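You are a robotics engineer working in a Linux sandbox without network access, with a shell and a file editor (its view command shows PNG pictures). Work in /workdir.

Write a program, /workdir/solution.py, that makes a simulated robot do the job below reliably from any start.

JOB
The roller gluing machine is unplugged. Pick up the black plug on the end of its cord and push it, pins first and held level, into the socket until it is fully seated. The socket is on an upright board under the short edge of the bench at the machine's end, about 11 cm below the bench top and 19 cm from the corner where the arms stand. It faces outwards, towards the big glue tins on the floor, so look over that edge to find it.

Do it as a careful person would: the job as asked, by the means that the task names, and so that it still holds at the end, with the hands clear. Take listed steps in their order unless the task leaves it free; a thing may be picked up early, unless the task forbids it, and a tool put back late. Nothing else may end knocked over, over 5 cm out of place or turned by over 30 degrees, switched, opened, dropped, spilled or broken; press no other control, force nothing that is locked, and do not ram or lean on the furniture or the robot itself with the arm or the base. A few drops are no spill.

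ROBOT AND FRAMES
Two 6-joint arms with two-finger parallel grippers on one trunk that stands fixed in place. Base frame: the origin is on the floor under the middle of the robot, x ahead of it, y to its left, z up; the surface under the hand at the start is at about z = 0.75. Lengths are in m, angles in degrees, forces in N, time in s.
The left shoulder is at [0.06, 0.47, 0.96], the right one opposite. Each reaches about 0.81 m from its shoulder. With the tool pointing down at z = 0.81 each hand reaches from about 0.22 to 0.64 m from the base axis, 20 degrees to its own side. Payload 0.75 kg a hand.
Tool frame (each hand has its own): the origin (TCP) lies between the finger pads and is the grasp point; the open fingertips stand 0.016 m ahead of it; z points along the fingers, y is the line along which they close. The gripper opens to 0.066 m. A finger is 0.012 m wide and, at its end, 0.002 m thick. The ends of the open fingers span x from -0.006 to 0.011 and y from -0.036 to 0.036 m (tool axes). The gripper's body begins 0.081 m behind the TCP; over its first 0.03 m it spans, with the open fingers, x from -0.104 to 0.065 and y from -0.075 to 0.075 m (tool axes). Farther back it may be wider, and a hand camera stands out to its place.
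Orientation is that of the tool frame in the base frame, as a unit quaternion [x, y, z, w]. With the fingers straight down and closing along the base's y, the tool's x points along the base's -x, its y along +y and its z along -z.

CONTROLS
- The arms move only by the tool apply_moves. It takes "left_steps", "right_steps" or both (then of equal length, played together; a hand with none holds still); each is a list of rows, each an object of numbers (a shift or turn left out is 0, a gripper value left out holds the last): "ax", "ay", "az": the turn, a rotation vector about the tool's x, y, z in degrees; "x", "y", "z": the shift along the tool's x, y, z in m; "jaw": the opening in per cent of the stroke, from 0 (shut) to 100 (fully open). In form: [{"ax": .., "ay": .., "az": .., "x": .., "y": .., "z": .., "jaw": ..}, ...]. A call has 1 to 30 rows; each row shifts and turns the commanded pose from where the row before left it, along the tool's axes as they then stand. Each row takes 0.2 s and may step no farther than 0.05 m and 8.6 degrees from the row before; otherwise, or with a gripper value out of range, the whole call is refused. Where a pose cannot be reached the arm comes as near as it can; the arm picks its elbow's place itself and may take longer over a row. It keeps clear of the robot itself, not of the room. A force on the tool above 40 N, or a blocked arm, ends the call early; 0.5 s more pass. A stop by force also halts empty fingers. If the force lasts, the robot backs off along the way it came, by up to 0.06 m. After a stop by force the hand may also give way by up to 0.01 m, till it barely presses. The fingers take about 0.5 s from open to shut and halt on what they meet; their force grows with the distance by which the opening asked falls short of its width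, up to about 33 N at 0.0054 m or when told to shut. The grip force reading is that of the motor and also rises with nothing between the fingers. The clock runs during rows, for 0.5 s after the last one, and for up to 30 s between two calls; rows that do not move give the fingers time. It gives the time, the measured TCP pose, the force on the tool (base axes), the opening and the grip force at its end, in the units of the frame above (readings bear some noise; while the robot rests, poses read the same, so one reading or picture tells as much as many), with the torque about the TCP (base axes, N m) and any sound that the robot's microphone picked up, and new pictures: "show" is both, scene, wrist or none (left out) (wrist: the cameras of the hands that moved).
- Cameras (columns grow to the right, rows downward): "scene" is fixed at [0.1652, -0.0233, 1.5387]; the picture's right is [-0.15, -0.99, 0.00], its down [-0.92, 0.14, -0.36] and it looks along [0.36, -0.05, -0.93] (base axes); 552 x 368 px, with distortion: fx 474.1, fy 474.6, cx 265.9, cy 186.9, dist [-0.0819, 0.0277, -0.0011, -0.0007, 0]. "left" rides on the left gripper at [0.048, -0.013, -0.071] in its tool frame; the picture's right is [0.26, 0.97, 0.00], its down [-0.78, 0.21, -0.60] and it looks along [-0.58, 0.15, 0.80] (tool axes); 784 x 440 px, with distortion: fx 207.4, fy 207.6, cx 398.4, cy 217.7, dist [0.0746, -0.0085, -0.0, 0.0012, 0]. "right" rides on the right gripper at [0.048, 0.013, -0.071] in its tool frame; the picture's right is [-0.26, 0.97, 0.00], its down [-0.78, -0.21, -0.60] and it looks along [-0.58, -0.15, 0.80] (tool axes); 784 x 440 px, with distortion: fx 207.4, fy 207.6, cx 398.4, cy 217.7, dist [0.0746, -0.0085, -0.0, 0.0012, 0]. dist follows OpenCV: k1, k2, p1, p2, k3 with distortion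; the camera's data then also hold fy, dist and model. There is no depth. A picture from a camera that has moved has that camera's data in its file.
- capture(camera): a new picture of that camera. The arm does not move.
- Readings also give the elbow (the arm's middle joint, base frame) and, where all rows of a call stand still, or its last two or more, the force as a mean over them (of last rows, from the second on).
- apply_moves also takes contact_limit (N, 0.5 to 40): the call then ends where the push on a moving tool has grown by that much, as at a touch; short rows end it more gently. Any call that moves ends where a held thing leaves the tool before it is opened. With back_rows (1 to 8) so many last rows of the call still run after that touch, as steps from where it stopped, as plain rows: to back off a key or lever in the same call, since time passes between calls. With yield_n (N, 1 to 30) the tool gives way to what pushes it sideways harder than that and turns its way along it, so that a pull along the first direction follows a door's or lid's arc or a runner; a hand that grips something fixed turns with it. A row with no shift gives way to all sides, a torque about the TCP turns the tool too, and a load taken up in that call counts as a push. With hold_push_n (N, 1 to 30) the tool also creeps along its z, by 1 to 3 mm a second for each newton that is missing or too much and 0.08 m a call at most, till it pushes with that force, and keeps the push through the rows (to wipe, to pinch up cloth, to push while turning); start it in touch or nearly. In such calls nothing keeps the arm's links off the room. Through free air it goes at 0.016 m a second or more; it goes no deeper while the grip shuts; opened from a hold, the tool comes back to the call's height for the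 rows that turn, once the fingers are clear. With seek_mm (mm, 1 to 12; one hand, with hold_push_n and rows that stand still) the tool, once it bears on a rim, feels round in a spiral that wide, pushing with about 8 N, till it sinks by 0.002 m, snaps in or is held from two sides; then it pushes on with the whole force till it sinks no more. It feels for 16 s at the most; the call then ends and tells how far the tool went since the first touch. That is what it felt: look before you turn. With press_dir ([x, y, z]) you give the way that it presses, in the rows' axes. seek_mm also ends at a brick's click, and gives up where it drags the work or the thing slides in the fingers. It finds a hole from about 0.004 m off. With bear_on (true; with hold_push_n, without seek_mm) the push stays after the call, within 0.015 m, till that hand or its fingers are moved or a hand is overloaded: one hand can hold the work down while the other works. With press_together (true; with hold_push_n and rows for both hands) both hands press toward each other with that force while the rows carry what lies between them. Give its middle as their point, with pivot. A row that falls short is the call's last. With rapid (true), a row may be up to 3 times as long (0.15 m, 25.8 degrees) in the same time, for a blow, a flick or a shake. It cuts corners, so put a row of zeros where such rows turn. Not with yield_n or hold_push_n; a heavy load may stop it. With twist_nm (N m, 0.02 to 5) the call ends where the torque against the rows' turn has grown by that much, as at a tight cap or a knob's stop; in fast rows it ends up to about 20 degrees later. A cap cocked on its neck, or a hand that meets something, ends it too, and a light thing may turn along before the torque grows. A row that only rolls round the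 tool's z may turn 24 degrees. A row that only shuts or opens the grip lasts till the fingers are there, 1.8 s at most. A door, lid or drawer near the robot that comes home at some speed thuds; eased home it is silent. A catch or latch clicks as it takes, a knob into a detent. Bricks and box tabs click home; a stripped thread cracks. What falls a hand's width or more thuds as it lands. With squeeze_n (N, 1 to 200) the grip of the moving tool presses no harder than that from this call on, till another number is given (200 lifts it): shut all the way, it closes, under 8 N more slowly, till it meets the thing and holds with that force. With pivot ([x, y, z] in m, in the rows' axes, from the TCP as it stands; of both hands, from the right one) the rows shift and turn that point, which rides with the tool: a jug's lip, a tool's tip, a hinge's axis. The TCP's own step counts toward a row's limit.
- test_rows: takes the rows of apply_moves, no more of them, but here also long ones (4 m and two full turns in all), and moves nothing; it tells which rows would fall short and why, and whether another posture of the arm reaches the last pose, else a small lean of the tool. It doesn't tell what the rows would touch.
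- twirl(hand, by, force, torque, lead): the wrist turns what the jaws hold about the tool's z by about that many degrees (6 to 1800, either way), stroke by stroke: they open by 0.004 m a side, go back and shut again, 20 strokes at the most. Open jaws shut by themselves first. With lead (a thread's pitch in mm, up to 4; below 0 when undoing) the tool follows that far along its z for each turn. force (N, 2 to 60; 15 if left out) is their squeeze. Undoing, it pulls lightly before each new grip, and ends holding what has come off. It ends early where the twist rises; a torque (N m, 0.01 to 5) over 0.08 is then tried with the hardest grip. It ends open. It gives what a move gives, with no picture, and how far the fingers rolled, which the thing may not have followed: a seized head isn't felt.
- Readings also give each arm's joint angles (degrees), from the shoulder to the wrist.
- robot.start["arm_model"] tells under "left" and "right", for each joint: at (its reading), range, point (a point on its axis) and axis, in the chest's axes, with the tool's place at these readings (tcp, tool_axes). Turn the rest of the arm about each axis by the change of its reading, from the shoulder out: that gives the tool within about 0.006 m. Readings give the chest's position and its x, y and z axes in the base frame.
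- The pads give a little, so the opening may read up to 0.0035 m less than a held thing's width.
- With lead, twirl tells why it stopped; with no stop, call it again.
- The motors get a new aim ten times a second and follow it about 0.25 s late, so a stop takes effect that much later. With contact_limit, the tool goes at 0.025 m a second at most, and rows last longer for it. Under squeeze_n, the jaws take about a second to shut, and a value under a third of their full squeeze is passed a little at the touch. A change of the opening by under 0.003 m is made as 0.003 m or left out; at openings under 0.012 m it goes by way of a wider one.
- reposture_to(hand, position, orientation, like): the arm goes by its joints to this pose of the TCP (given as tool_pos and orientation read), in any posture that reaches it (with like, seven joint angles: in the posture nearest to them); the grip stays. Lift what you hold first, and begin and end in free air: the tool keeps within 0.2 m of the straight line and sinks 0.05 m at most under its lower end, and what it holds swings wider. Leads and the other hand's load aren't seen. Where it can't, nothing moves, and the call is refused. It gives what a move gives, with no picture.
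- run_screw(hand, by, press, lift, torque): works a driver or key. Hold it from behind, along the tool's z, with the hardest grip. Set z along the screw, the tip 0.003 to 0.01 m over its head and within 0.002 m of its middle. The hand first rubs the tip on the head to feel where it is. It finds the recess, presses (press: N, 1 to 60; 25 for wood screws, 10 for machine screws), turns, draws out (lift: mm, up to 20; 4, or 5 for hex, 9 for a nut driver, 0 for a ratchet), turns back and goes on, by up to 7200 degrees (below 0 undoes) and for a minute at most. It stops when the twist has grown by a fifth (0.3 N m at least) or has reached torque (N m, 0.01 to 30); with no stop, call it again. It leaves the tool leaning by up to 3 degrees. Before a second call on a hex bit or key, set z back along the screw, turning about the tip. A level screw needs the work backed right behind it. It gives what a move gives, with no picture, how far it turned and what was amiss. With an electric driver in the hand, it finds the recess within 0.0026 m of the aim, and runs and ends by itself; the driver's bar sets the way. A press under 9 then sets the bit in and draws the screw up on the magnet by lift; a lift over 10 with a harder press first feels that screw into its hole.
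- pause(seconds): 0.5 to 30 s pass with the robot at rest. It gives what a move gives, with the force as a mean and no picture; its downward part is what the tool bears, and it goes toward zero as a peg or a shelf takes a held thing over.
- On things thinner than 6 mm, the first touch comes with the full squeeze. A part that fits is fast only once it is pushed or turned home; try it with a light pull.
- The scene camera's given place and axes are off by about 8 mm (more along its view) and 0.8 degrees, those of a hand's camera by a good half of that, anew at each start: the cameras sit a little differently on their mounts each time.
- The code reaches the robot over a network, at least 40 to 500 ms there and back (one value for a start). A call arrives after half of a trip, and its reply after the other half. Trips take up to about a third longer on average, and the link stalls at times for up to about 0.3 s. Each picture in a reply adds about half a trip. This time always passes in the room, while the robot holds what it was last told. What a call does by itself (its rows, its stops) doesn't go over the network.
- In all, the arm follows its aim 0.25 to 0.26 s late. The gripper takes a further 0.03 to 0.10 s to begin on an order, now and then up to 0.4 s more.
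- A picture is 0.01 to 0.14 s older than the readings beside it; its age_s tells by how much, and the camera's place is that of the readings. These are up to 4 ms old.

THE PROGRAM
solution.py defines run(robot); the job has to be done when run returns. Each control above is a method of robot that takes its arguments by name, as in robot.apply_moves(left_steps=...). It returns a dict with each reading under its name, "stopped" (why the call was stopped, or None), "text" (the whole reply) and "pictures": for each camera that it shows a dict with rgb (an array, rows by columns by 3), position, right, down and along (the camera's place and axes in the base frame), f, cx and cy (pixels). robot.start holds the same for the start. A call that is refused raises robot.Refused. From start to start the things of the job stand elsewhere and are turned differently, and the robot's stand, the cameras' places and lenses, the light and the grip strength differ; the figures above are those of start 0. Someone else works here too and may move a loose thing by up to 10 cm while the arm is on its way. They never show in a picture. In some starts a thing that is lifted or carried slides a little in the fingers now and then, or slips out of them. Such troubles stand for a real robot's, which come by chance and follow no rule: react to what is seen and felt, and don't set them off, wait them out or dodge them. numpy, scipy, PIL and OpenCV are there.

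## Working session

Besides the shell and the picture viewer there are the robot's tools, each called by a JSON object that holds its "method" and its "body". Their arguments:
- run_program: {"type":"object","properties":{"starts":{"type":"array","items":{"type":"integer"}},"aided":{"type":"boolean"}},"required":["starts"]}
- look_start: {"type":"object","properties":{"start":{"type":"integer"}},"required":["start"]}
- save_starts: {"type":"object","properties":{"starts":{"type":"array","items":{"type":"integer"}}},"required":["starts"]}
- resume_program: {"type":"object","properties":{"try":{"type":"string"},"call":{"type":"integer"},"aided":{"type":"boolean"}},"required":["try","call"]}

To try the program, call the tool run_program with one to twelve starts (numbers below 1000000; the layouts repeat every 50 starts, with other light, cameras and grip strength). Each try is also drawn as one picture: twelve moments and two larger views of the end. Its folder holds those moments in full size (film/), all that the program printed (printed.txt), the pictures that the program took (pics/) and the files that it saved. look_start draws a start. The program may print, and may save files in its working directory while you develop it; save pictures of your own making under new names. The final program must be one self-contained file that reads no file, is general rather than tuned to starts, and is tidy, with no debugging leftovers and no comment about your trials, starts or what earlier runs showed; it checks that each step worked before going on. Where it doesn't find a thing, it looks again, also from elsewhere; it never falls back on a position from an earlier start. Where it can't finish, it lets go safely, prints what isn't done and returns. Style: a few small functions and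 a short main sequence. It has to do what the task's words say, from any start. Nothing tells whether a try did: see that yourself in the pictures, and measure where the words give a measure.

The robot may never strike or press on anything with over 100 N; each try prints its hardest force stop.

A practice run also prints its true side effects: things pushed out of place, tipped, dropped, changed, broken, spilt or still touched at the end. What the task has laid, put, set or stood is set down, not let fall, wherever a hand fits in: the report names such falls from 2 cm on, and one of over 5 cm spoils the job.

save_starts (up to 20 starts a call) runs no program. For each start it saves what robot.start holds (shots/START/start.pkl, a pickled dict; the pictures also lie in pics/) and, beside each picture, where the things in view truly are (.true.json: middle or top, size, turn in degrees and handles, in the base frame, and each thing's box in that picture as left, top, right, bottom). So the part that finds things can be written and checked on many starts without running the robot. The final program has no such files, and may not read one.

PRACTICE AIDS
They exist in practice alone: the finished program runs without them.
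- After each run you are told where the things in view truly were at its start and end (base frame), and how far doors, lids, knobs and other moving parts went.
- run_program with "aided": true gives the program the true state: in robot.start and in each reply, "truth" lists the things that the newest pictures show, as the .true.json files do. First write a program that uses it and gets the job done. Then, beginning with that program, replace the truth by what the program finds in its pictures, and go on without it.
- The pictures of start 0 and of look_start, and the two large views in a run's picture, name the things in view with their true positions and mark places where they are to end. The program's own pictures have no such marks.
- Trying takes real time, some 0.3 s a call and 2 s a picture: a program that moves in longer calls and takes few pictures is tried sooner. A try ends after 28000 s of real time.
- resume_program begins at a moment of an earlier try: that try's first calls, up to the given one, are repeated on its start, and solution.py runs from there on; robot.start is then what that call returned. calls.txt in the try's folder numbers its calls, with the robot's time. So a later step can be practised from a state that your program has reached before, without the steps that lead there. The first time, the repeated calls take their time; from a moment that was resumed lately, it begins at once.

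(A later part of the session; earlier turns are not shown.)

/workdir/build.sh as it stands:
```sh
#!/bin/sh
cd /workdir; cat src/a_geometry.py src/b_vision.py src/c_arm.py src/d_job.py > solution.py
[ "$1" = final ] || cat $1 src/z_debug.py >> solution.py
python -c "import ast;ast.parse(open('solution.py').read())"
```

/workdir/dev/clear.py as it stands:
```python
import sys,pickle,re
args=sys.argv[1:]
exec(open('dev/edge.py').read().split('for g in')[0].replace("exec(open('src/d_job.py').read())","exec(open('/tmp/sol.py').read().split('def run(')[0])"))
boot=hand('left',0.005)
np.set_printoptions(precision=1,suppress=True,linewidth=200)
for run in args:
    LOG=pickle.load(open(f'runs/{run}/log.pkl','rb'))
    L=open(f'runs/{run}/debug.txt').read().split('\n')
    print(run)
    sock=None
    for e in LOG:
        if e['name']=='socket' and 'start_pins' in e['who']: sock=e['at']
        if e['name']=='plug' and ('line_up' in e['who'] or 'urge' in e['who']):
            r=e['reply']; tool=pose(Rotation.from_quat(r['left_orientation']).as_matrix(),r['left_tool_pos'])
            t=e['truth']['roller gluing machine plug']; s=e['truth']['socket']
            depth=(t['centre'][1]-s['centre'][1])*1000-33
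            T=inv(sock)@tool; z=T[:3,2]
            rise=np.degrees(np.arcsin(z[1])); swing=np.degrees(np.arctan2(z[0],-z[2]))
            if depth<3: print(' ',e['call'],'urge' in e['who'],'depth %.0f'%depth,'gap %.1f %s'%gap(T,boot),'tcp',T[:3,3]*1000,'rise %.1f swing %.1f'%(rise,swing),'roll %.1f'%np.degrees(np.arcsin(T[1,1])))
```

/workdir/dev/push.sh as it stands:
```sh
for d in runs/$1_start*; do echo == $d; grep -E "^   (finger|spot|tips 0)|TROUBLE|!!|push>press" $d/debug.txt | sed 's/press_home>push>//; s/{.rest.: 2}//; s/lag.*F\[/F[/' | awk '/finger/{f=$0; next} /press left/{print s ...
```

{"method": "run_program", "body": {"starts": [29,79,129,9,59,109], "aided": true}}

```text
start 29: the program ran to its end; ended at 176 s after 106 calls; force stops 0; side effects: none; picture: runs/039_start29/film.png
truly, at the start (base frame, m): roller gluing machine plug middle [0.557, -0.243, 0.771], turned 115.0 degrees; socket middle [0.53, -0.052, 0.64], turned -180.0 degrees; wooden mallet middle [0.794, -0.366, 0.804], turned 151.0 degrees; white work tray middle [0.665, -0.435, 0.765], turned 90.0 degrees; tangle of rubber bands middle [0.759, -0.335, 0.769], turned 105.0 degrees; tangle of rubber bands middle [0.737, -0.254, 0.769], turned 105.0 degrees; batch card middle [0.652, -0.62, 0.759], turned 99.0 degrees; glued block of batch cards middle [0.648, -0.625, 0.755], turned 92.0 degrees; tangle of rubber bands middle [0.715, -0.17, 0.769], turned 105.0 degrees
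truly, at the end (base frame, m): roller gluing machine plug middle [0.53, -0.037, 0.64], turned 1.0 degrees; socket middle [0.53, -0.052, 0.64], turned -180.0 degrees; tangle of rubber bands middle [0.715, -0.17, 0.769], turned 105.0 degrees; roller gluing machine cord middle [0.752, -0.038, 0.579]; tangle of rubber bands middle [0.773, -0.155, 0.769], turned 105.0 degrees; white work tray middle [0.665, -0.435, 0.765], turned 90.0 degrees; rubber band tin middle [0.766, -0.245, 0.769], turned 105.0 degrees; wooden mallet middle [0.794, -0.366, 0.804], turned 151.0 degrees; batch card middle [0.652, -0.62, 0.759], turned 99.0 degrees; glued block of batch cards middle [0.648, -0.625, 0.755], turned 92.0 degrees
The plug is seated in the socket.

start 79: the program ran to its end; ended at 524 s after 317 calls; force stops 0; side effects: none; picture: runs/039_start79/film.png
truly, at the start (base frame, m): roller gluing machine plug middle [0.557, -0.243, 0.771], turned 115.0 degrees; socket middle [0.53, -0.052, 0.64], turned -180.0 degrees; wooden mallet middle [0.795, -0.366, 0.804], turned 151.0 degrees
truly, at the end (base frame, m): roller gluing machine plug middle [0.482, -0.086, 0.771], turned -167.0 degrees; socket middle [0.53, -0.052, 0.64], turned -180.0 degrees; white work tray middle [0.665, -0.435, 0.765], turned 90.0 degrees; wooden mallet middle [0.795, -0.366, 0.804], turned 151.0 degrees; batch card middle [0.652, -0.62, 0.759], turned 99.0 degrees; glued block of batch cards middle [0.648, -0.625, 0.755], turned 92.0 degrees
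Once more: the pins did not go into the holes.
Once more: the plug was not lifted.
Once more: the plug is out of reach.
Once more: the plug is out of reach.
Once more: the plug was not gripped.
The plug is not seated: the plug is out of reach.

start 129: the program ran to its end; ended at 240 s after 133 calls; force stops 2, the hardest at 40 N; side effects: none; picture: runs/039_start129/film.png
truly, at the start (base frame, m): roller gluing machine plug middle [0.557, -0.243, 0.771], turned 115.0 degrees; socket middle [0.53, -0.052, 0.64], turned -180.0 degrees; wooden mallet middle [0.794, -0.366, 0.804], turned 151.0 degrees; white work tray middle [0.665, -0.435, 0.765], turned 90.0 degrees; tangle of rubber bands middle [0.737, -0.254, 0.769], turned 105.0 degrees; tangle of rubber bands middle [0.715, -0.17, 0.769], turned 105.0 degrees; tangle of rubber bands middle [0.759, -0.335, 0.769], turned 105.0 degrees; rubber band tin middle [0.766, -0.245, 0.769], turned 105.0 degrees; tangle of rubber bands middle [0.795, -0.237, 0.769], turned 105.0 degrees; tangle of rubber bands middle [0.773, -0.155, 0.769], turned 105.0 degrees; glue pot lid middle [0.82, -0.459, 0.834], turned 90.0 degrees; tangle of rubber bands middle [0.817, -0.319, 0.769], turned 105.0 degrees; glued block of batch cards middle [0.648, -0.625, 0.755], turned 92.0 degrees; yellow pull ring middle [0.771, -0.509, 0.752], turned 98.0 degrees; yellow glue pot middle [0.82, -0.459, 0.793], turned 90.0 degrees
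truly, at the end (base frame, m): roller gluing machine plug middle [0.53, -0.038, 0.64], turned 0.0 degrees; socket middle [0.53, -0.052, 0.64], turned -180.0 degrees; roller gluing machine cord middle [0.752, -0.039, 0.579]; tangle of rubber bands middle [0.715, -0.17, 0.769], turned 105.0 degrees; tangle of rubber bands middle [0.773, -0.155, 0.769], turned 105.0 degrees; white work tray middle [0.665, -0.435, 0.765], turned 90.0 degrees; tangle of rubber bands middle [0.737, -0.254, 0.769], turned 105.0 degrees; rubber band tin middle [0.766, -0.245, 0.769], turned 105.0 degrees; wooden mallet middle [0.794, -0.366, 0.804], turned 151.0 degrees; tangle of rubber bands middle [0.795, -0.237, 0.769], turned 105.0 degrees; batch card middle [0.652, -0.62, 0.759], turned 99.0 degrees; glued block of batch cards middle [0.648, -0.625, 0.755], turned 92.0 degrees
Once more: the plug is not where it should be.
Once more: the plug is not where it should be.
The plug is seated in the socket.

start 9: the program ran to its end; ended at 133 s after 95 calls; force stops 0; side effects: none; picture: runs/039_start9/film.png
truly, at the start (base frame, m): roller gluing machine plug middle [0.523, -0.135, 0.771], turned -85.0 degrees; socket middle [0.53, -0.052, 0.64], turned -180.0 degrees; wooden mallet middle [0.795, -0.366, 0.804], turned 151.0 degrees
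truly, at the end (base frame, m): roller gluing machine plug middle [0.53, -0.037, 0.64], turned 2.0 degrees; socket middle [0.53, -0.052, 0.64], turned -180.0 degrees; roller gluing machine cord middle [0.658, -0.027, 0.686]; white work tray middle [0.665, -0.435, 0.765], turned 90.0 degrees; rubber band tin middle [0.766, -0.244, 0.769], turned 105.0 degrees; wooden mallet middle [0.795, -0.366, 0.804], turned 151.0 degrees; batch card middle [0.652, -0.62, 0.759], turned 99.0 degrees; glued block of batch cards middle [0.648, -0.625, 0.755], turned 92.0 degrees
The plug is seated in the socket.

start 59: the program ran to its end; ended at 170 s after 98 calls; force stops 0; side effects: none; picture: runs/039_start59/film.png
truly, at the start (base frame, m): roller gluing machine plug middle [0.523, -0.135, 0.771], turned -85.0 degrees; socket middle [0.53, -0.052, 0.64], turned -180.0 degrees; wooden mallet middle [0.795, -0.366, 0.804], turned 151.0 degrees; tangle of rubber bands middle [0.715, -0.17, 0.769], turned 105.0 degrees; tangle of rubber bands middle [0.738, -0.253, 0.769], turned 105.0 degrees; white work tray middle [0.665, -0.435, 0.765], turned 90.0 degrees
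truly, at the end (base frame, m): roller gluing machine plug middle [0.53, -0.038, 0.64], turned 1.0 degrees; socket middle [0.53, -0.052, 0.64], turned -180.0 degrees; roller gluing machine cord middle [0.657, -0.027, 0.686]; tangle of rubber bands middle [0.715, -0.17, 0.769], turned 105.0 degrees; white work tray middle [0.665, -0.435, 0.765], turned 90.0 degrees; wooden mallet middle [0.795, -0.366, 0.804], turned 151.0 degrees; rubber band tin middle [0.766, -0.244, 0.769], turned 105.0 degrees; batch card middle [0.652, -0.62, 0.759], turned 99.0 degrees; glued block of batch cards middle [0.648, -0.625, 0.755], turned 92.0 degrees
The plug is seated in the socket.

start 109: the program ran to its end; ended at 164 s after 102 calls; force stops 0; side effects: none; picture: runs/039_start109/film.png
truly, at the start (base frame, m): roller gluing machine plug middle [0.523, -0.136, 0.771], turned -85.0 degrees; socket middle [0.53, -0.052, 0.64], turned -180.0 degrees; wooden mallet middle [0.794, -0.366, 0.804], turned 151.0 degrees; white work tray middle [0.665, -0.435, 0.765], turned 90.0 degrees
truly, at the end (base frame, m): roller gluing machine plug middle [0.53, -0.037, 0.64], turned 2.0 degrees; socket middle [0.53, -0.052, 0.64], turned -180.0 degrees; roller gluing machine cord middle [0.658, -0.027, 0.686]; tangle of rubber bands middle [0.715, -0.17, 0.769], turned 105.0 degrees; tangle of rubber bands middle [0.773, -0.155, 0.769], turned 105.0 degrees; white work tray middle [0.665, -0.435, 0.765], turned 90.0 degrees; tangle of rubber bands middle [0.737, -0.254, 0.769], turned 105.0 degrees; rubber band tin middle [0.766, -0.245, 0.769], turned 105.0 degrees; wooden mallet middle [0.794, -0.366, 0.804], turned 151.0 degrees; batch card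 middle [0.652, -0.62, 0.759], turned 99.0 degrees; glued block of batch cards middle [0.648, -0.625, 0.755], turned 92.0 degrees; tangle of rubber bands middle [0.795, -0.237, 0.769], turned 105.0 degrees
The plug is seated in the socket.
```

```bash
cd /workdir && sh dev/push.sh 039
```

```text
== runs/039_start109
   tips 0.76 [ -0.    1.2 -12.6  -0.5   0.2   1.4] T-10/92
   tips 0.74 [  0.1   0.4 -12.   -1.    0.5   1.5] T-10/92
   spot [-6.6 -9. ]
finger 6 [-0.2  0.5 34.3  3.7 -1.1  1.6]   c74 press left p[501.2  -3.6 650.5] q[ 46.6  69.1  66.6  47.4   1.9 -82.8] F[-3.   4.9 10. ] 
finger 12 [-1.2  1.3 33.4  3.5 -1.5  1.4]   c75 press left p[500.   -3.9 647.9] q[ 46.7  69.4  66.4  41.9   1.9 -77.2] F[-5.2  8.5 13.7] 
finger 17 [-2.5  3.9 33.   3.7 -1.5  1.7]   c76 press left p[500.3  -5.4 648.3] q[ 46.9  69.6  66.3  47.5   1.3 -82.6] F[-4.5 10.  13.3] 
finger 22 [-1.9  3.3 31.5  3.4 -1.7  1.2]   c77 press left p[501.1  -5.3 648.4] q[ 46.8  69.6  66.1  45.5   1.4 -80.7] F[-6.8 12.9 17. ] 
finger 27 [-1.1  3.3 31.7  3.4 -1.7  1.2]   c78 press left p[499.9  -5.7 648.1] q[ 46.9  69.6  66.2  42.1   1.5 -77.3] F[-4.2 15.3 16.8] 
finger 32 [-2.3  3.6 31.2  3.5 -1.6  1.3]   c79 press left p[499.4  -8.6 649. ] q[ 47.2  69.7  65.7  35.    1.6 -70.3] F[-6.  17.5 19.6] 
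finger 38 [-2.5  2.5 28.2  3.5 -1.4  1.1]   c80 press left p[499.   -9.7 647.6] q[ 47.3  70.1  65.4  38.    1.2 -73.1] F[-6.2 19.7 21.9] 
   tips 0.76 [  0.1   0.2 -17.1  -0.7   0.5   1. ] T-15/90
   tips 0.74 [  0.6   0.1 -17.1  -0.3   0.2   0.8] T-15/90
   spot [-6.  -8.5]
finger 6 [ 0.1 -2.2 29.1  3.  -1.8  0.5]   c91 press left p[500.1  -8.3 650. ] q[ 47.3  69.6  66.1  39.9   0.6 -74.7] F[-4.7  4.9 10.9] 
finger 12 [-2.6 -0.1 27.1  2.9 -1.9  0.6]   c92 press left p[499.9  -8.7 648.8] q[ 47.3  69.8  65.9  38.    0.6 -72.8] F[-7.5  8.  14.4] 
finger 17 [-2.8  1.1 26.6  2.9 -1.9  0.6]   c93 press left p[500.5  -9.5 648.2] q[ 47.3  70.1  65.5  45.    0.6 -79.7] F[-11.7  12.1  19.6] 
finger 22 [-2.1  1.7 25.9  2.7 -1.9  0.6]   c94 press left p[500.5 -10.  648.2] q[ 47.3  70.1  65.4  48.7   0.5 -83.4] F[-6.8 11.7 16.9] 
finger 27 [-2.1  1.6 25.3  2.7 -1.9  0.5]   c95 press left p[500.4 -10.1 648. ] q[ 47.4  70.2  65.3  28.1   0.6 -62.8] F[-3.6 14.6 15.6] 
finger 32 [-2.2  1.8 25.3  2.8 -1.9  0.6]   c96 press left p[501.7 -11.1 647.9] q[ 47.4  70.5  64.9  29.9   0.3 -64.4] F[-6.2 16.6 19.6] 
finger 38 [-0.7  1.9 24.4  2.5 -2.2  0.3]   c97 press left p[501.8 -11.4 647.7] q[ 47.5  70.5  64.8   0.9   0.2 -35.4] F[-4.5 17.1 18.4] 
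  !! 98 relax>drive None snap []
   tips 0.75 [  0.1  -0.  -20.   -0.6   0.5   0.7] T-18/90
== runs/039_start129
TROUBLE the plug is not where it should be
  !! 19 fetch_and_start>clear_hands>reach>lead_to>drive stopped in row 2 (right hand): the force on the tool passed its limit at 40 N (the readings ar
  !! 20 fetch_and_start>clear_hands>reach>lead_to>drive stopped in row 3 (right hand): the force on the tool passed its limit at 40 N (the readings ar
TROUBLE the plug is not where it should be
   tips 0.75 [ -1.    0.4 -10.7  -0.8   0.4   1.2] T-12/92
   tips 0.77 [ -1.    0.1 -10.9  -1.4   0.5   1.2] T-12/92
   spot [-3.4 -4.8]
finger 6 [-0.1  1.1 35.8  2.3  0.6  1.3]   c123 press left p[524.1   7.9 658.3] q[  44.3   69.1   65.8   80.     1.9 -107.6] F[-3.1  4.6 12.2] 
finger 12 [-2.3 -0.1 32.3  2.1  0.6  1.3]   c124 press left p[527.3   6.3 660.3] q[  44.2   69.3   65.    77.2    1.9 -105. ] F[-2.8 10.8 17. ] 
finger 17 [ 0.8 -2.2 30.4  1.9  0.6  0.9]   c125 press left p[528.8   4.8 661.7] q[ 44.2  69.4  64.5  70.9   1.8 -98.4] F[-2.  14.2 18.1] 
finger 22 [ 2.2 -3.6 28.8  1.7  0.4  0.8]   c126 press left p[529.    2.9 661.8] q[ 44.3  69.6  64.   69.6   1.8 -97. ] F[ 0.1 16.9 18.8] 
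finger 27 [ 2.3 -3.7 26.8  1.5  0.4  0.7]   c127 press left p[529.4   2.3 662.1] q[  44.4   69.7   63.9   74.4    1.7 -101.7] F[ 1.1 18.3 17.2] 
  !! 128 press>drive None snap []
finger 32 [ 2.7 -4.1 26.2  1.3  0.4  0.5]   c128 press left p[530.7   0.5 663.9] q[ 44.5  69.8  63.4  62.5   1.7 -89.7] F[ 3.2 20.1 16.2] 
   tips 0.76 [ -0.4  -0.8 -16.6  -1.    0.6   0.9] T-19/90
== runs/039_start29
   tips 0.74 [ -0.5   1.2 -10.2  -0.5  -0.    1.6] T-9/92
   tips 0.74 [ -0.4   0.4 -10.   -1.7  -0.2   1.3] T-9/92
   spot [-4.4 -6.2]
finger 6 [-1.3  0.6 35.4  1.6 -2.  -0.5]   c81 press left p[524.4  10.7 658.7] q[ 44.9  68.8  67.4  15.3  -2.3 -41.7] F[-16.5  12.8  12.2] 
finger 12 [-0.  -0.6 33.8  1.5 -1.9 -0.9]   c82 press left p[525.2   7.7 661.2] q[ 45.   68.8  66.9  17.5  -2.3 -43.8] F[-13.8  12.4  13. ] 
finger 17 [ 0.6 -3.1 30.6  1.2 -1.9 -1.1]   c83 press left p[525.8   5.9 661.5] q[ 45.1  69.   66.3  19.9  -2.  -46. ] F[-17.1  16.6  14.5] 
finger 22 [ 1.1 -3.4 28.8  1.1 -1.9 -1. ]   c84 press left p[525.8   5.4 661.7] q[ 45.1  69.   66.1  16.7  -1.7 -42.7] F[-18.8  20.2  14.4] 
finger 27 [ 1.  -3.6 28.3  0.9 -2.  -0.8]   c85 press left p[526.    4.8 661.9] q[ 45.1  69.1  65.8  17.9  -1.4 -44.3] F[-19.5  21.9  15.3] 
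finger 32 [ 1.1 -3.7 27.6  1.2 -1.6 -0.9]   c86 press left p[525.9   4.9 662. ] q[ 45.1  69.   65.9  19.7  -1.3 -45.9] F[-15.   20.9  11.7] 
finger 38 [ 1.  -3.8 27.8  1.2 -1.7 -0.8]   c87 press left p[526.1   4.7 662.2] q[ 45.1  69.1  65.8  19.8  -1.3 -45.8] F[-18.4  24.   12.8] 
   tips 0.78 [  0.1   0.  -15.1  -0.9   0.    0.8] T-15/90
   tips 0.76 [  0.2  -0.3 -15.5  -1.4   0.1   0.6] T-15/90
   spot [-4.4 -6.2]
finger 6 [-0.1 -0.3 30.2  1.2 -1.8 -0.5]   c96 press left p[524.    5.4 659.8] q[ 45.3  69.1  66.4  25.4  -2.4 -51. ] F[-10.5   7.3  11. ] 
finger 12 [-0.3 -1.7 27.9  1.  -1.9 -0.7]   c97 press left p[523.4   4.5 659.9] q[ 45.3  69.1  66.   26.5  -1.3 -52.3] F[-14.7  10.9  14. ] 
finger 17 [-1.1 -1.6 27.1  1.3 -1.5 -0.2]   c98 press left p[523.5   4.2 660.1] q[ 45.3  69.2  65.9  28.5  -1.2 -54.2] F[-15.   12.6  14.8] 
finger 22 [-1.1 -1.8 26.7  1.3 -1.5 -0.2]   c99 press left p[523.5   4.  660.3] q[ 45.3  69.1  65.8  26.3  -1.  -52. ] F[-14.2  14.3  14.2] 
finger 27 [-1.1 -2.  26.5  1.3 -1.5 -0. ]   c100 press left p[523.8   3.8 660.2] q[ 45.2  69.2  65.6  22.6  -0.6 -48.7] F[-17.1  17.6  17.7] 
  !! 101 press>drive None snap []
finger 32 [-0.9 -1.8 26.3  1.5 -1.2  0. ]   c101 press left p[525.1   1.  662.6] q[ 45.4  69.3  65.1  36.2  -0.8 -62.1] F[-12.5  16.7  15.3] 
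   tips 0.77 [  0.3  -0.2 -18.5  -0.7   0.1   0.6] T-18/90
== runs/039_start59
   tips 0.7 [-1.   1.1 -8.3 -0.2 -0.3  1.5] T-7/92
   tips 0.73 [-1.4  0.5 -7.7 -1.5 -0.2  1.6] T-7/92
   spot [-6.5 -8.7]
finger 6 [-0.5  0.1 38.   3.2 -1.4  1.9]   c73 press left p[505.   -0.2 652.8] q[ 46.   68.8  66.4  40.4   3.  -77.2] F[-6.3  5.6 10.6] 
finger 12 [-1.3  0.4 36.4  3.4 -1.5  1.3]   c74 press left p[504.2  -1.4 652.1] q[ 46.1  69.   66.2  39.4   3.  -75.9] F[-7.3  9.5 14.3] 
finger 17 [-1.9  1.  35.1  3.3 -1.6  1.4]   c75 press left p[501.2  -6.3 652.2] q[ 46.7  69.2  65.8  36.4   2.8 -72.9] F[-8.1 11.3 14.8] 
finger 22 [-4.3  0.5 29.8  3.3 -1.2  1.1]   c76 press left p[499.   -8.5 649.8] q[ 47.2  69.6  65.9  35.    1.4 -71. ] F[-7.7 13.3 17.5] 
finger 27 [-6.1  2.7 27.3  3.1 -1.7  0.5]   c77 press left p[499.2  -9.2 649. ] q[ 47.2  69.8  65.6  34.9   1.4 -70.6] F[-9.3 16.7 21. ] 
finger 32 [-5.8  3.4 26.5  2.9 -1.9  0.6]   c78 press left p[499.9 -10.4 649. ] q[ 47.2  70.   65.2  37.4   1.5 -73. ] F[-11.6  18.7  20.9] 
finger 38 [-5.   3.3 25.4  2.7 -1.9  0.5]   c79 press left p[500.5 -11.3 649. ] q[ 47.3  70.2  64.9  33.5   1.3 -69.2] F[-7.8 18.7 18.8] 
   tips 0.79 [ -0.2   0.1 -16.5  -0.6   0.1   1.2] T-16/90
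   tips 0.76 [  0.2  -0.2 -17.   -1.2  -0.1   0.6] T-16/90
   spot [-6.8 -9. ]
finger 6 [-1.1 -2.1 28.6  2.3 -1.8  0.3]   c89 press left p[500.8  -9.3 652.4] q[ 47.3  69.4  66.1  27.2   0.4 -62.8] F[-5.8  4.1  9.4] 
finger 12 [-2.2 -1.6 26.1  2.2 -1.8 -0.1]   c90 press left p[500.5  -9.4 650.1] q[ 47.4  69.8  65.8  18.7   0.3 -54.2] F[-13.2   9.3  14.7] 
finger 17 [-2.5  0.7 25.9  2.2 -1.9 -0. ]   c91 press left p[500.9  -9.9 649.6] q[ 47.4  70.   65.4  23.1   0.6 -58.5] F[-16.1  14.4  18.9] 
finger 22 [-2.1  1.2 25.4  2.2 -1.9  0.1]   c92 press left p[501.9 -10.3 648.9] q[ 47.3  70.3  65.1  21.6   0.4 -57.2] F[-13.7  16.2  19.2] 
  !! 93 press>drive None snap []
finger 27 [-1.1  1.9 25.1  2.1 -1.9 -0.1]   c93 press left p[502.1 -11.8 648.8] q[ 47.4  70.5  64.7  29.6   0.5 -64.9] F[-14.4  16.9  19.1] 
   tips 0.79 [ -0.3  -0.1 -18.8  -0.6   0.2   0.8] T-19/90
== runs/039_start79
TROUBLE the pins did not go into the holes
  !! 224 fetch_and_start>pick_up>go>reach>lead_to>drive stopped in row 4 (right hand): the held thing left the tool; the commanded pose is now the mea
TROUBLE the plug was not lifted
TROUBLE the plug is out of reach
TROUBLE the plug is out of reach
TROUBLE the plug was not gripped
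TROUBLE the plug is out of reach
== runs/039_start9
   tips 0.73 [ -0.7   0.7 -11.2  -0.6   0.3   1.5] T-11/91
   tips 0.74 [ -0.2   0.2 -12.   -2.2   0.    1.1] T-11/91
   spot [-5.9 -8.1]
finger 6 [-0.4 -1.2 33.2  1.8  0.2  1.5]   c70 press left p[507.3  -4.8 656.8] q[  45.8   68.9   65.9   67.8    3.1 -104.3] F[-1.4  6.6 10.8] 
finger 12 [-0.4 -2.1 32.6  1.7 -0.5  1.3]   c71 press left p[505.2  -5.3 654.7] q[  46.    69.1   66.1   69.8    2.9 -106.2] F[ 0.5  9.3 11.7] 
finger 17 [-2.6 -0.1 31.8  1.8 -0.5  1.4]   c72 press left p[503.3  -6.2 652.3] q[  46.2   69.4   65.9   71.5    2.9 -107.7] F[-0.3 12.5 15. ] 
finger 22 [-4.5  2.2 30.5  1.8 -0.5  1.6]   c73 press left p[502.   -7.8 651.4] q[  46.6   69.6   65.9   73.8    2.3 -109.8] F[-1.  16.3 19.3] 
finger 27 [-5.5  3.  28.8  1.9 -0.6  1.2]   c74 press left p[503.3  -9.6 650.6] q[  46.6   70.    65.1   70.3    2.1 -106.4] F[-1.7 19.9 21.6] 
finger 32 [-4.   3.7 27.1  1.9 -0.6  0.9]   c75 press left p[504.4 -11.  650.1] q[  46.6   70.4   64.4   69.4    2.5 -105.6] F[-0.2 20.2 21.1] 
finger 38 [-2.8  4.1 25.8  1.6 -0.5  0.9]   c76 press left p[504.6 -12.6 650.1] q[ 46.6  70.6  63.8  60.7   2.7 -96.8] F[ 0.8 22.8 20.8] 
   tips 0.78 [ -0.    0.1 -18.2  -0.8   0.    0.9] T-18/90
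   tips 0.74 [  0.1  -0.2 -18.6  -1.1   0.2   0.5] T-18/90
   spot [-5.5 -7.7]
finger 6 [-1.5 -0.1 27.5  2.7 -1.4  0.9]   c85 press left p[498.2 -12.6 651.2] q[ 47.5  69.7  65.5  50.3   1.1 -85.8] F[-3.1  3.2  8.6] 
finger 12 [-4.3 -0.3 24.5  2.8 -0.9  0.7]   c86 press left p[499.8 -12.6 651. ] q[ 47.5  69.9  65.3  56.1   0.6 -91.3] F[-5.2  8.2 15.8] 
finger 17 [-2.6 -0.1 24.7  2.5 -1.5  0.5]   c87 press left p[500.1 -13.3 651.1] q[ 47.5  70.   65.   43.6   0.8 -78.8] F[-7.5 11.4 19.6] 
finger 22 [-2.2 -0.2 24.   2.6 -1.4  0.5]   c88 press left p[500.1 -13.1 650.9] q[ 47.5  70.   65.1  50.    0.8 -85. ] F[-4.6 14.4 18.6] 
finger 27 [-2.3 -0.  24.2  2.4 -1.5  0.6]   c89 press left p[500.3 -13.5 650.9] q[ 47.5  70.1  65.   61.4   0.8 -96.3] F[-4.  15.8 21. ] 
  !! 90 press>drive None snap []
finger 32 [-2.  -0.  23.8  2.3 -1.5  0.6]   c90 press left p[500.7 -14.5 651.5] q[ 47.6  70.2  64.8  52.    0.7 -87. ] F[-3.8 16.9 20.9] 
   tips 0.78 [ -0.2  -0.3 -18.8  -0.6   0.2   0.6] T-18/90
```

```bash
cd /workdir && ./build.sh final && cp solution.py /tmp/sol.py && ./build.sh; grep -E "^   (tips|force|held)|TROUBLE|!!" runs/039_start79/debug.txt | cut -c1-100 | head -120; python dev/clear.py 039_start79 | cut -c1-120 | head -60
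```

```text
   held [-1.4 -0.9 -1.8 -1.  -0.2 -0.7]
   tips [  5.4 -42.6  55.1   5.8   5.    6.4] T54/84
   tips [  0.7 -15.3  30.1  12.6   2.3  16.2] T29/77
   tips [-1.3 -6.7 16.  17.8  4.5 23.2] T15/74
   tips [-1.9 -2.8 10.9 23.8 10.  24.2] T9/70
   tips [-2.7 -3.2  8.5 24.3 10.2 24.5] T6/69
   tips [-2.9 -4.7  5.8 24.3 10.1 24.8] T3/69
   tips [-1.6 -6.2  4.6 24.2 10.1 24.5] T2/69
   tips [-3.8 -4.8  3.6 24.6 10.5 25. ] T1/69
   tips [-4.4 -4.9  3.  24.4 10.5 24.9] T0/69
   tips [-4.5 -4.9  3.  24.4 10.6 24.9] T0/69
   tips [-3.9 -4.4  4.3 24.7 10.5 24.9] T2/69
   tips [-3.8 -4.4  4.3 24.7 10.5 24.8] T2/69
   tips [-3.7 -4.6  4.2 24.8 10.5 24.8] T2/69
   force 3
   tips [-6.  -5.5  1.2 24.8 11.  24.4] T-2/69
   force 5
   tips [-5.7 -5.5  1.1 25.2 11.  24.5] T-2/68
   force 7
   tips [-5.6 -5.4  1.  25.2 10.9 24.8] T-2/68
   tips [ -3.8 -35.   60.7   5.9  -4.6   7.8] T59/84
   tips [ -0.6 -14.9  31.6  12.3   4.2  15.9] T31/78
   tips [ 1.2 -7.  17.6 17.2  3.7 22.9] T16/74
   tips [-2.  -1.5 13.3 23.1  9.9 23.7] T11/70
   tips [-2.8 -2.1 10.2 23.8 10.2 24. ] T8/69
   tips [-2.9 -3.9  7.5 23.8 10.1 23.9] T5/69
   tips [-3.9 -3.   6.5 24.5 10.4 24.8] T4/69
   tips [-2.2 -5.9  5.  23.8  9.8 23.9] T2/69
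   tips [-1.6 -5.8  4.8 24.2  9.9 24.6] T2/69
   tips [-3.8 -4.   5.3 24.3  9.6 24.7] T3/69
   tips [-3.6 -3.3  6.1 24.4  9.7 24.9] T3/69
   tips [-2.9 -4.2  5.9 24.4 10.  24.7] T3/69
   tips [-2.8 -4.3  5.9 24.5  9.9 24.6] T3/69
   force 3
   tips [-2.4 -9.   1.2 23.3 10.2 23.5] T-1/70
   force 5
   tips [-3.1 -7.9  1.3 24.5 10.4 24. ] T-2/68
   force 7
   tips [-3.6 -7.4  1.3 24.5 10.2 24.3] T-1/68
   tips [ -0.1 -38.   58.9   5.9  -5.4   7.3] T58/84
   tips [  1.6 -17.1  33.1  11.5   4.6  14.6] T32/78
   tips [ 2.3 -8.1 18.2 16.8  4.  22.8] T17/74
   tips [ 1.5 -4.8 11.9 23.2 10.3 23.5] T9/70
   tips [ 0.5 -4.6  9.2 24.2 10.3 24.5] T7/69
   tips [-1.5 -5.   7.1 24.2 10.4 24.3] T4/69
   tips [-2.8 -4.3  5.7 24.5 10.7 24.9] T3/69
   tips [-2.3 -5.3  5.  24.6 10.8 24.8] T2/69
   tips [-3.5 -3.1  6.2 24.8 10.6 25.6] T3/69
   tips [-0.5 -6.3  5.3 24.3 10.1 24.7] T3/69
   tips [-3.6 -3.9  5.1 24.8 10.3 25.4] T2/69
   tips [-2.8 -5.1  4.3 24.6 10.2 25.1] T2/69
   tips [-2.8 -5.1  4.3 24.5 10.3 25.1] T2/69
   force 3
   tips [-4.3 -6.7  1.1 24.  10.4 24.7] T-1/69
   force 5
   tips [-4.3 -6.8  1.2 24.9 11.  24.7] T-2/68
   force 7
   tips [-4.1 -6.6  1.6 25.2 10.6 25. ] T-1/68
   tips [ -1.  -37.5  58.6   5.6  -4.7   7.7] T57/85
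   tips [ -0.1 -17.9  31.5  11.6   6.9  16.8] T30/79
   tips [  4.2 -11.3  15.2  17.6   5.1  23.9] T14/75
   tips [-3.8 -4.1 11.3 23.1 14.8 26. ] T8/72
   tips [-3.3 -5.2  9.1 24.1 14.8 26.4] T6/71
   tips [-4.1 -5.9  6.5 24.3 14.7 26.9] T3/71
   tips [-5.  -4.8  6.4 24.6 15.  27.2] T3/71
   tips [-3.7 -7.   5.1 24.5 15.  27. ] T2/71
   tips [-4.9 -5.5  5.7 24.8 15.2 27.6] T3/71
   tips [-4.5 -6.1  5.9 24.7 15.2 26.8] T3/71
   tips [-4.2 -5.6  6.7 24.8 15.1 27. ] T4/71
   tips [-4.2 -5.6  6.7 24.8 15.1 27. ] T4/71
   tips [-4.2 -5.7  6.7 24.7 15.1 27. ] T4/71
   force 3
   tips [-4.9 -7.7  3.7 23.9 15.3 26.7] T1/71
   force 5
   tips [-6.4 -8.   2.1 24.6 15.9 26.6] T-1/71
   force 7
   tips [-6.2 -7.8  2.3 25.1 15.9 26.7] T-1/70
   tips [ -1.4 -41.6  58.9   5.6   1.9   8. ] T57/85
   tips [  0.4 -13.5  31.1  12.9   2.2  21.7] T29/80
   tips [-0.2 -9.3 15.8 16.2  8.8 27.4] T14/78
   tips [-2.6 -3.8 12.4 23.8 17.1 28. ] T9/72
   tips [-3.9 -4.6  9.8 24.4 17.4 28.2] T6/72
   tips [-3.7 -4.8  9.5 24.5 17.4 28.2] T6/72
   tips [-3.1 -7.3  7.1 24.3 17.4 28. ] T4/72
   tips [-5.7 -5.2  6.9 24.8 17.9 28.5] T4/72
   tips [-4.9 -6.2  6.3 24.7 18.  28.1] T3/72
   tips [-6.2 -4.1  7.5 25.  17.9 28.8] T4/72
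   tips [-4.7 -6.   6.9 24.7 17.8 28.4] T4/72
   tips [-4.7 -6.   7.  24.7 17.9 28.3] T4/72
   tips [-4.7 -6.1  7.  24.7 17.9 28.3] T4/72
   force 3
   tips [-5.7 -7.7  4.2 24.1 17.9 27.9] T1/72
   force 5
   tips [-6.9 -7.9  3.2 24.1 18.1 27.8] T0/72
   force 7
   tips [-7.  -7.8  3.4 24.5 18.5 28. ] T0/72
TROUBLE the pins did not go into the holes
  !! 224 fetch_and_start>pick_up>go>reach>lead_to>drive stopped in row 4 (right hand): the held thin
TROUBLE the plug was not lifted
TROUBLE the plug is out of reach
TROUBLE the plug is out of reach
TROUBLE the plug was not gripped
TROUBLE the plug is out of reach
039_start79
  48 False depth 2 gap 6.7 rail tcp [  9.8 -51.9  24.3] rise 29.3 swing 49.8 roll -5.0
  50 False depth 1 gap 5.6 rail tcp [  8.2 -50.4  23.1] rise 30.0 swing 49.5 roll -5.0
  52 False depth 0 gap 5.2 rail tcp [  7.6 -50.5  22.5] rise 29.8 swing 49.4 roll -4.9
  54 False depth 0 gap 5.2 rail tcp [  7.6 -50.5  22.5] rise 29.8 swing 49.4 roll -4.9
  56 False depth 2 gap 5.9 rail tcp [  8.  -50.1  23.7] rise 29.9 swing 49.7 roll -5.2
  58 False depth 2 gap 6.0 rail tcp [  8.1 -50.2  23.7] rise 29.9 swing 49.7 roll -5.3
  60 False depth 2 gap 5.8 rail tcp [  8.2 -50.5  23.7] rise 29.8 swing 49.8 roll -5.4
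  62 True depth -2 gap 3.9 rail tcp [  5.7 -51.1  20.8] rise 29.5 swing 49.4 roll -5.5
  64 True depth -2 gap 3.2 rail tcp [  6.1 -51.3  20.3] rise 29.8 swing 49.4 roll -5.5
  66 True depth -2 gap 2.6 rail tcp [  6.4 -51.3  20.1] rise 30.0 swing 49.5 roll -5.3
  83 False depth 2 gap 7.8 rail tcp [  9.  -51.6  25.5] rise 28.2 swing 50.2 roll -5.0
  85 False depth 2 gap 6.5 rail tcp [  9.8 -51.3  24.7] rise 29.0 swing 50.2 roll -4.9
  95 True depth -1 gap 4.5 rail tcp [  8.4 -54.4  21.9] rise 27.6 swing 50.2 roll -4.9
  97 True depth -2 gap 3.3 rail tcp [  7.9 -53.7  20.8] rise 28.4 swing 50.0 roll -5.1
  99 True depth -1 gap 2.8 rail tcp [  7.4 -53.1  20.8] rise 28.6 swing 50.2 roll -5.0
  116 False depth 2 gap 7.6 rail tcp [  9.6 -51.1  24.4] rise 29.0 swing 49.4 roll -4.7
  122 False depth 2 gap 6.8 rail tcp [  8.3 -49.6  24.7] rise 29.5 swing 49.8 roll -4.7
  124 False depth 2 gap 6.3 rail tcp [  9.1 -50.9  24.1] rise 29.2 swing 49.9 roll -4.8
  126 False depth 2 gap 6.3 rail tcp [  9.1 -50.9  24.1] rise 29.2 swing 49.9 roll -4.8
  128 True depth -1 gap 3.7 rail tcp [  7.1 -52.1  21.2] rise 28.6 swing 49.9 roll -4.6
  130 True depth -2 gap 3.6 rail tcp [  7.2 -52.6  20.5] rise 28.9 swing 49.5 roll -4.9
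  132 True depth -1 gap 2.8 rail tcp [  7.4 -52.3  20.7] rise 29.3 swing 49.9 roll -5.0
  149 False depth 2 gap 6.2 rail tcp [ 11. -52.  24.] rise 29.1 swing 50.0 roll -5.3
  161 True depth 1 gap 5.8 rail tcp [  9.6 -52.2  23.2] rise 28.6 swing 49.9 roll -5.0
  163 True depth -1 gap 3.8 rail tcp [  8.3 -52.8  20.6] rise 28.9 swing 49.6 roll -5.4
  165 True depth -1 gap 3.3 rail tcp [  8.5 -52.7  20.3] rise 29.2 swing 49.6 roll -5.7
  194 True depth 1 gap 4.1 rail tcp [ 10.4 -52.   22.8] rise 29.2 swing 50.5 roll -5.6
  196 True depth 0 gap 3.1 rail tcp [  9.1 -52.1  21.6] rise 29.2 swing 50.4 roll -5.7
  198 True depth 0 gap 3.0 rail tcp [  9.2 -51.9  21.3] rise 29.6 swing 50.3 roll -5.9
```

```bash
cd /workdir && sed -n '/^   held/,+22p' runs/039_start79/debug.txt | head -24 | cut -c1-250; grep -n "TROUBLE" runs/039_start79/debug.txt; sed -n '/TROUBLE the pins/,$p' runs/039_start79/debug.txt | grep -E "plug [01]\.|TROUBLE|^grip|take>grip" | cut -c1-230
```

```text
   held [-1.4 -0.9 -1.8 -1.  -0.2 -0.7]
  c33 fetch_and_start>start_pins>go>reach>lead_to left p[548.9  46.  841.4] q[ 39.3  43.4  78.   22.8  14.3 -24.2] lag[-0.1 -2.2  0.4 -2.1 -0.4  1.6] w9.4 F[ 18.2 -13.1  -9.2] {'stride': 0.02}
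c34 t67 #18 fetch_and_start>start_pins>follow plug 0.40 at [544.3  46.5 808. ] [127.4 -84.1 123.6] d [-6.1 -6.   7.  -1.9 -0.2  3.1] (0.1s) T[531.  41. 803.] y1.0 t65
c34 t67 #19 fetch_and_start>start_pins>follow plug 0.85 at [536.5  54.3 809.3] [ 49.  -45.5  56.3] d [-13.4  -7.3  15.2  29.6   9.6  32.9] (0.8s) T[531.  41. 803.] y1.0 t65
  c35 fetch_and_start>start_pins>go>reach>lead_to left p[541.5  64.  719.9] q[ 43.   69.5  84.6  10.6 -58.9  -4. ] lag[-0.1  0.5  0.9 -0.5 -1.  -0.2] w9.2 F[ 3.8 -3.5  3.7] {'stride': 0.015}
   pads 0.62 [-0.1  0.4  0.3  3.3  0.2  5.1]
c36 t73 #20 fetch_and_start>start_pins>sight>plug_in_fingers plug 0.65 at [546.9  58.2 685.6] [ 59.8 -80.8  61. ] d [-0.8  0.3  0.6  2.8  5.3  2.5] (0.1s) T[536.  35. 684.] y-5.0 t84
c36 t73 #21 fetch_and_start>start_pins>sight>follow socket 0.86 at [543.7 -29.1 642.7] [141.2 -87.9 137.1] d [-8.2  4.6  5.2 -0.1 -0.6  0.5] (0.2s) 
   tips [  5.4 -42.6  55.1   5.8   5.    6.4] T54/84
  c37 fetch_and_start>start_pins>go>reach>lead_to left p[540.8  34.  697.1] q[ 46.6  69.5  78.   22.1 -41.8 -12. ] lag[ 0.   0.4 -0.2  0.3  0.1 -0.5] w9.2 F[-10.7  11.4  10.1] {'stride': 0.015}
   pads 0.7 [-0.  -0.   0.5  0.5  0.1  0.9]
c38 t76 #22 fetch_and_start>start_pins>sight>plug_in_fingers plug 0.73 at [540.3  32.1 661.9] [ 59.  -67.7  58.9] d [-0.4  0.4  0.2  1.5  1.1  1.2] (0.1s) T[532.  10. 660.] y0.0 t77
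c38 t76 #23 fetch_and_start>start_pins>sight>follow socket 0.78 at [540.2 -29.  641.9] [136.9 -87.6 133.8] d [-3.4  0.9  0.4 -0.1  0.9  0.3] (0.2s) 
   tips [  0.7 -15.3  30.1  12.6   2.3  16.2] T29/77
  c39 fetch_and_start>start_pins>go>reach>lead_to left p[544.   15.8 689.5] q[ 47.   69.5  72.6  26.4 -29.6 -16.8] lag[ 0.   0.4 -0.4  0.3  0.1 -0.9] w9.2 F[-11.8  11.8   9.1] {'stride': 0.015}
   pads 0.83 [-0.1 -0.1 -0.   0.9 -0.2  0.7]
c40 t78 #24 fetch_and_start>start_pins>sight>plug_in_fingers plug 0.85 at [539.1  16.  655.2] [ 58.7 -60.7  61. ] d [-0.8 -0.   0.2  0.6  1.   0.8] (0.1s) T[531.  -4. 652.] y0.0 t74
c40 t78 #25 fetch_and_start>start_pins>sight>follow socket 0.76 at [538.7 -30.3 641.7] [147.4 -86.9 143.9] d [-1.6  0.3 -1.2 -0.9 -0.3  0.1] (0.1s) 
   tips [-1.3 -6.7 16.  17.8  4.5 23.2] T15/74
  c41 fetch_and_start>start_pins>line_up>go>reach>lead_to left p[548.1   4.5 688.9] q[ 45.6  69.6  69.2  18.2 -21.4 -15.7] lag[-0.2  0.4 -0.1 -0.4  0.1 -0.3] w9.2 F[-13.5  10.7  11. ] {'stride': 0.01}
   pads 0.84 [-0.   0.1 -0.   0.3 -0.   0.1]
c42 t81 #26 fetch_and_start>start_pins>line_up>sight>plug_in_fingers plug 0.84 at [542.1   8.4 654.1] [ 48.5 -56.6  56. ] d [-0.  -0.1 -0.1  0.2 -0.1  0.3] (0.1s) T[533. -10. 650.] y-4.0 t70
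   track 0.75 [-0.4 -0.5 -0.9  0.  -0.   0.1]
467:TROUBLE the pins did not go into the holes
502:TROUBLE the plug was not lifted
533:TROUBLE the plug is out of reach
564:TROUBLE the plug is out of reach
609:TROUBLE the plug was not gripped
630:TROUBLE the plug is out of reach
TROUBLE the pins did not go into the holes
c214 t307 #119 fetch_and_start>find_plug>plug_on_bench plug 0.76 at [ 443.2 -104.6  775.2] [-145.1   25.9    1.9] d [   0.4   -0.1    0.2   12.6  -31.9 -141.5] (0.1s) T[ 458. -115.  770.] y-145.0 t22
c216 t313 #121 fetch_and_start>find_plug>plug_on_bench plug 0.78 at [ 457.9 -111.3  777.7] [-145.3   20.8    1.4] d [   7.1    3.2    2.7   10.   -25.7 -143. ] (1.3s) T[ 458. -115.  770.] y-145.0 t22
c216 t313 #122 fetch_and_start>find_plug>plug_on_bench plug 0.79 at [ 457.7 -111.3  777.8] [-146.1   21.6    1.8] d [-8.  13.6 -3.9 -4.3 -0.5 -1.1] (0.1s) T[ 458. -115.  770.] y-145.0 t22
grip [ 1.7 13.1  7.4] [-0.1 -0.7 -0.7] [  32.4   44.    79.    29.7   53.6 -108.5] [  23.6   44.8   77.8   47.7   71.6 -118.2] True
c219 t320 #124 fetch_and_start>pick_up>hover>follow plug 0.82 at [ 454.5 -112.4  776.8] [-143.9   22.4   -0.7] d [ 3.3 -1.2 -0.5  0.9 -1.7  2. ] (0.2s) T[ 458. -115.  770.] y-145.0 t22
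c221 t323 #126 fetch_and_start>pick_up>hover>follow plug 0.72 at [ 454.2 -111.9  777.8] [-143.5   19.5   -0.8] d [-0.1 -0.1  1.1 -3.  -0.   0.4] (0.1s) T[ 458. -115.  770.] y-145.0 t22
  c223 fetch_and_start>pick_up>take>grip right p[ 460.4 -120.   788. ] q[  31.9   45.8   76.1   30.3   57.8 -109. ] lag[-0.3  0.5 -0.3  0.3 -0.  -0.2] w36.0 F[-18.7 -10.6   4. ] {'jaw': 0, 'rest': 2}
TROUBLE the plug was not lifted
c241 t364 #139 fetch_and_start>find_plug>plug_on_bench plug 0.59 at [467.9 -73.5 775.1] [ 31.3 -47.7   8.4] d [  0.5   3.    0.1 -48.4  -5.2  25.9] (0.1s) T[478. -87. 771.] y-168.0 t47
c243 t369 #141 fetch_and_start>find_plug>plug_on_bench plug 0.71 at [485.3 -78.  773.1] [-152.8   29.2  -36.8] d [   7.9    4.5   -1.9  -39.9  -50.4 -150.9] (1.1s) T[478. -87. 771.] y-168.0 t47
c243 t369 #142 fetch_and_start>find_plug>plug_on_bench plug 0.45 at [494.  -63.6 758.8] [ 15.6 -43.8  -0.2] d [ 29.4   8.6 -10.6   4.6   2.6 -10.6] (0.1s) T[478. -87. 771.] y-168.0 t47
TROUBLE the plug is out of reach
c260 t404 #155 fetch_and_start>find_plug>plug_on_bench plug 0.59 at [467.9 -74.2 774.4] [-151.5   29.9   -4.8] d [   0.5    2.1   -0.6    3.9  -41.  -148.1] (0.1s) T[478. -87. 771.] y-168.0 t47
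c262 t410 #157 fetch_and_start>find_plug>plug_on_bench plug 0.71 at [484.5 -78.7 774. ] [-152.7   29.1  -36.9] d [   9.     3.7   -1.   -39.9  -50.4 -150.9] (1.3s) T[478. -87. 771.] y-168.0 t47
c262 t410 #158 fetch_and_start>find_plug>plug_on_bench plug 0.51 at [483.3 -78.  778.7] [-149.    30.8  -20.6] d [-11.8  11.4  -0.6   1.3 -14.6   1.9] (0.1s) T[478. -87. 771.] y-168.0 t47
TROUBLE the plug is out of reach
c279 t445 #171 fetch_and_start>find_plug>plug_on_bench plug 0.59 at [467.9 -73.5 775.2] [ 31.  -47.5   8.2] d [  0.    3.5   0.2 -48.2  -5.2  25.8] (0.1s) T[478. -87. 771.] y-168.0 t47
c281 t450 #173 fetch_and_start>find_plug>plug_on_bench plug 0.72 at [483.2 -79.8 776.1] [93.2 31.4 37.1] d [ 7.4  3.2  1.1 -6.3 53.4 97.4] (1.3s) T[478. -87. 771.] y-168.0 t47
c281 t450 #174 fetch_and_start>find_plug>plug_on_bench plug 0.44 at [494.2 -63.9 759.2] [ 14.7 -43.5  -0.4] d [ 29.4   8.2 -10.7   4.7   3.  -11.1] (0.1s) T[478. -87. 771.] y-168.0 t47
grip [-3.3 12.9  7.2] [ 0.2 -0.7 -0.7] [ 50.2  57.8  50.1 -21.   74.4  28.8] [  23.6   44.8   77.8   47.7   71.6 -118.2] True
c284 t457 #176 fetch_and_start>pick_up>hover>follow plug 0.77 at [479.8 -79.7 787.2] [93.7 41.9 37.8] d [-4.4  8.7  6.4  8.2  1.   6.7] (0.1s) T[478. -87. 771.] y-168.0 t47
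c286 t460 #178 fetch_and_start>pick_up>hover>follow plug 0.78 at [480.  -80.1 786.8] [93.  43.1 38.4] d [-0.2 -0.4 -0.4  1.2  0.1  0.3] (0.1s) T[478. -87. 771.] y-168.0 t47
  c292 fetch_and_start>pick_up>take>grip right p[478.7 -75.4 804.9] q[ 47.8  67.9  25.8 -13.1  94.   17.9] lag[ 0.1 -2.7  2.6  0.2 -1.3  0.2] w40.6 F[12.3 12.9 -4. ] {'jaw': 0, 'rest': 2}
TROUBLE the plug was not gripped
c305 t495 #183 fetch_and_start>find_plug>plug_on_bench plug 0.61 at [471.4 -73.  774.5] [-150.6   31.3   -5.3] d [  -1.2    2.5   -0.5    3.9  -42.9 -147. ] (0.1s) T[482. -86. 771.] y-167.0 t47
c307 t500 #185 fetch_and_start>find_plug>plug_on_bench plug 0.74 at [487.3 -78.3 775.4] [94.5 28.5 36.1] d [ 8.7  3.3  0.4 -8.3 50.5 98. ] (1.3s) T[482. -86. 771.] y-167.0 t47
c307 t500 #186 fetch_and_start>find_plug>plug_on_bench plug 0.73 at [488.5 -77.  773.5] [-151.1   28.6  -34.9] d [-13.6   9.6  -5.7  -2.7 -29.8   0.6] (0.1s) T[482. -86. 771.] y-167.0 t47
TROUBLE the plug is out of reach
```

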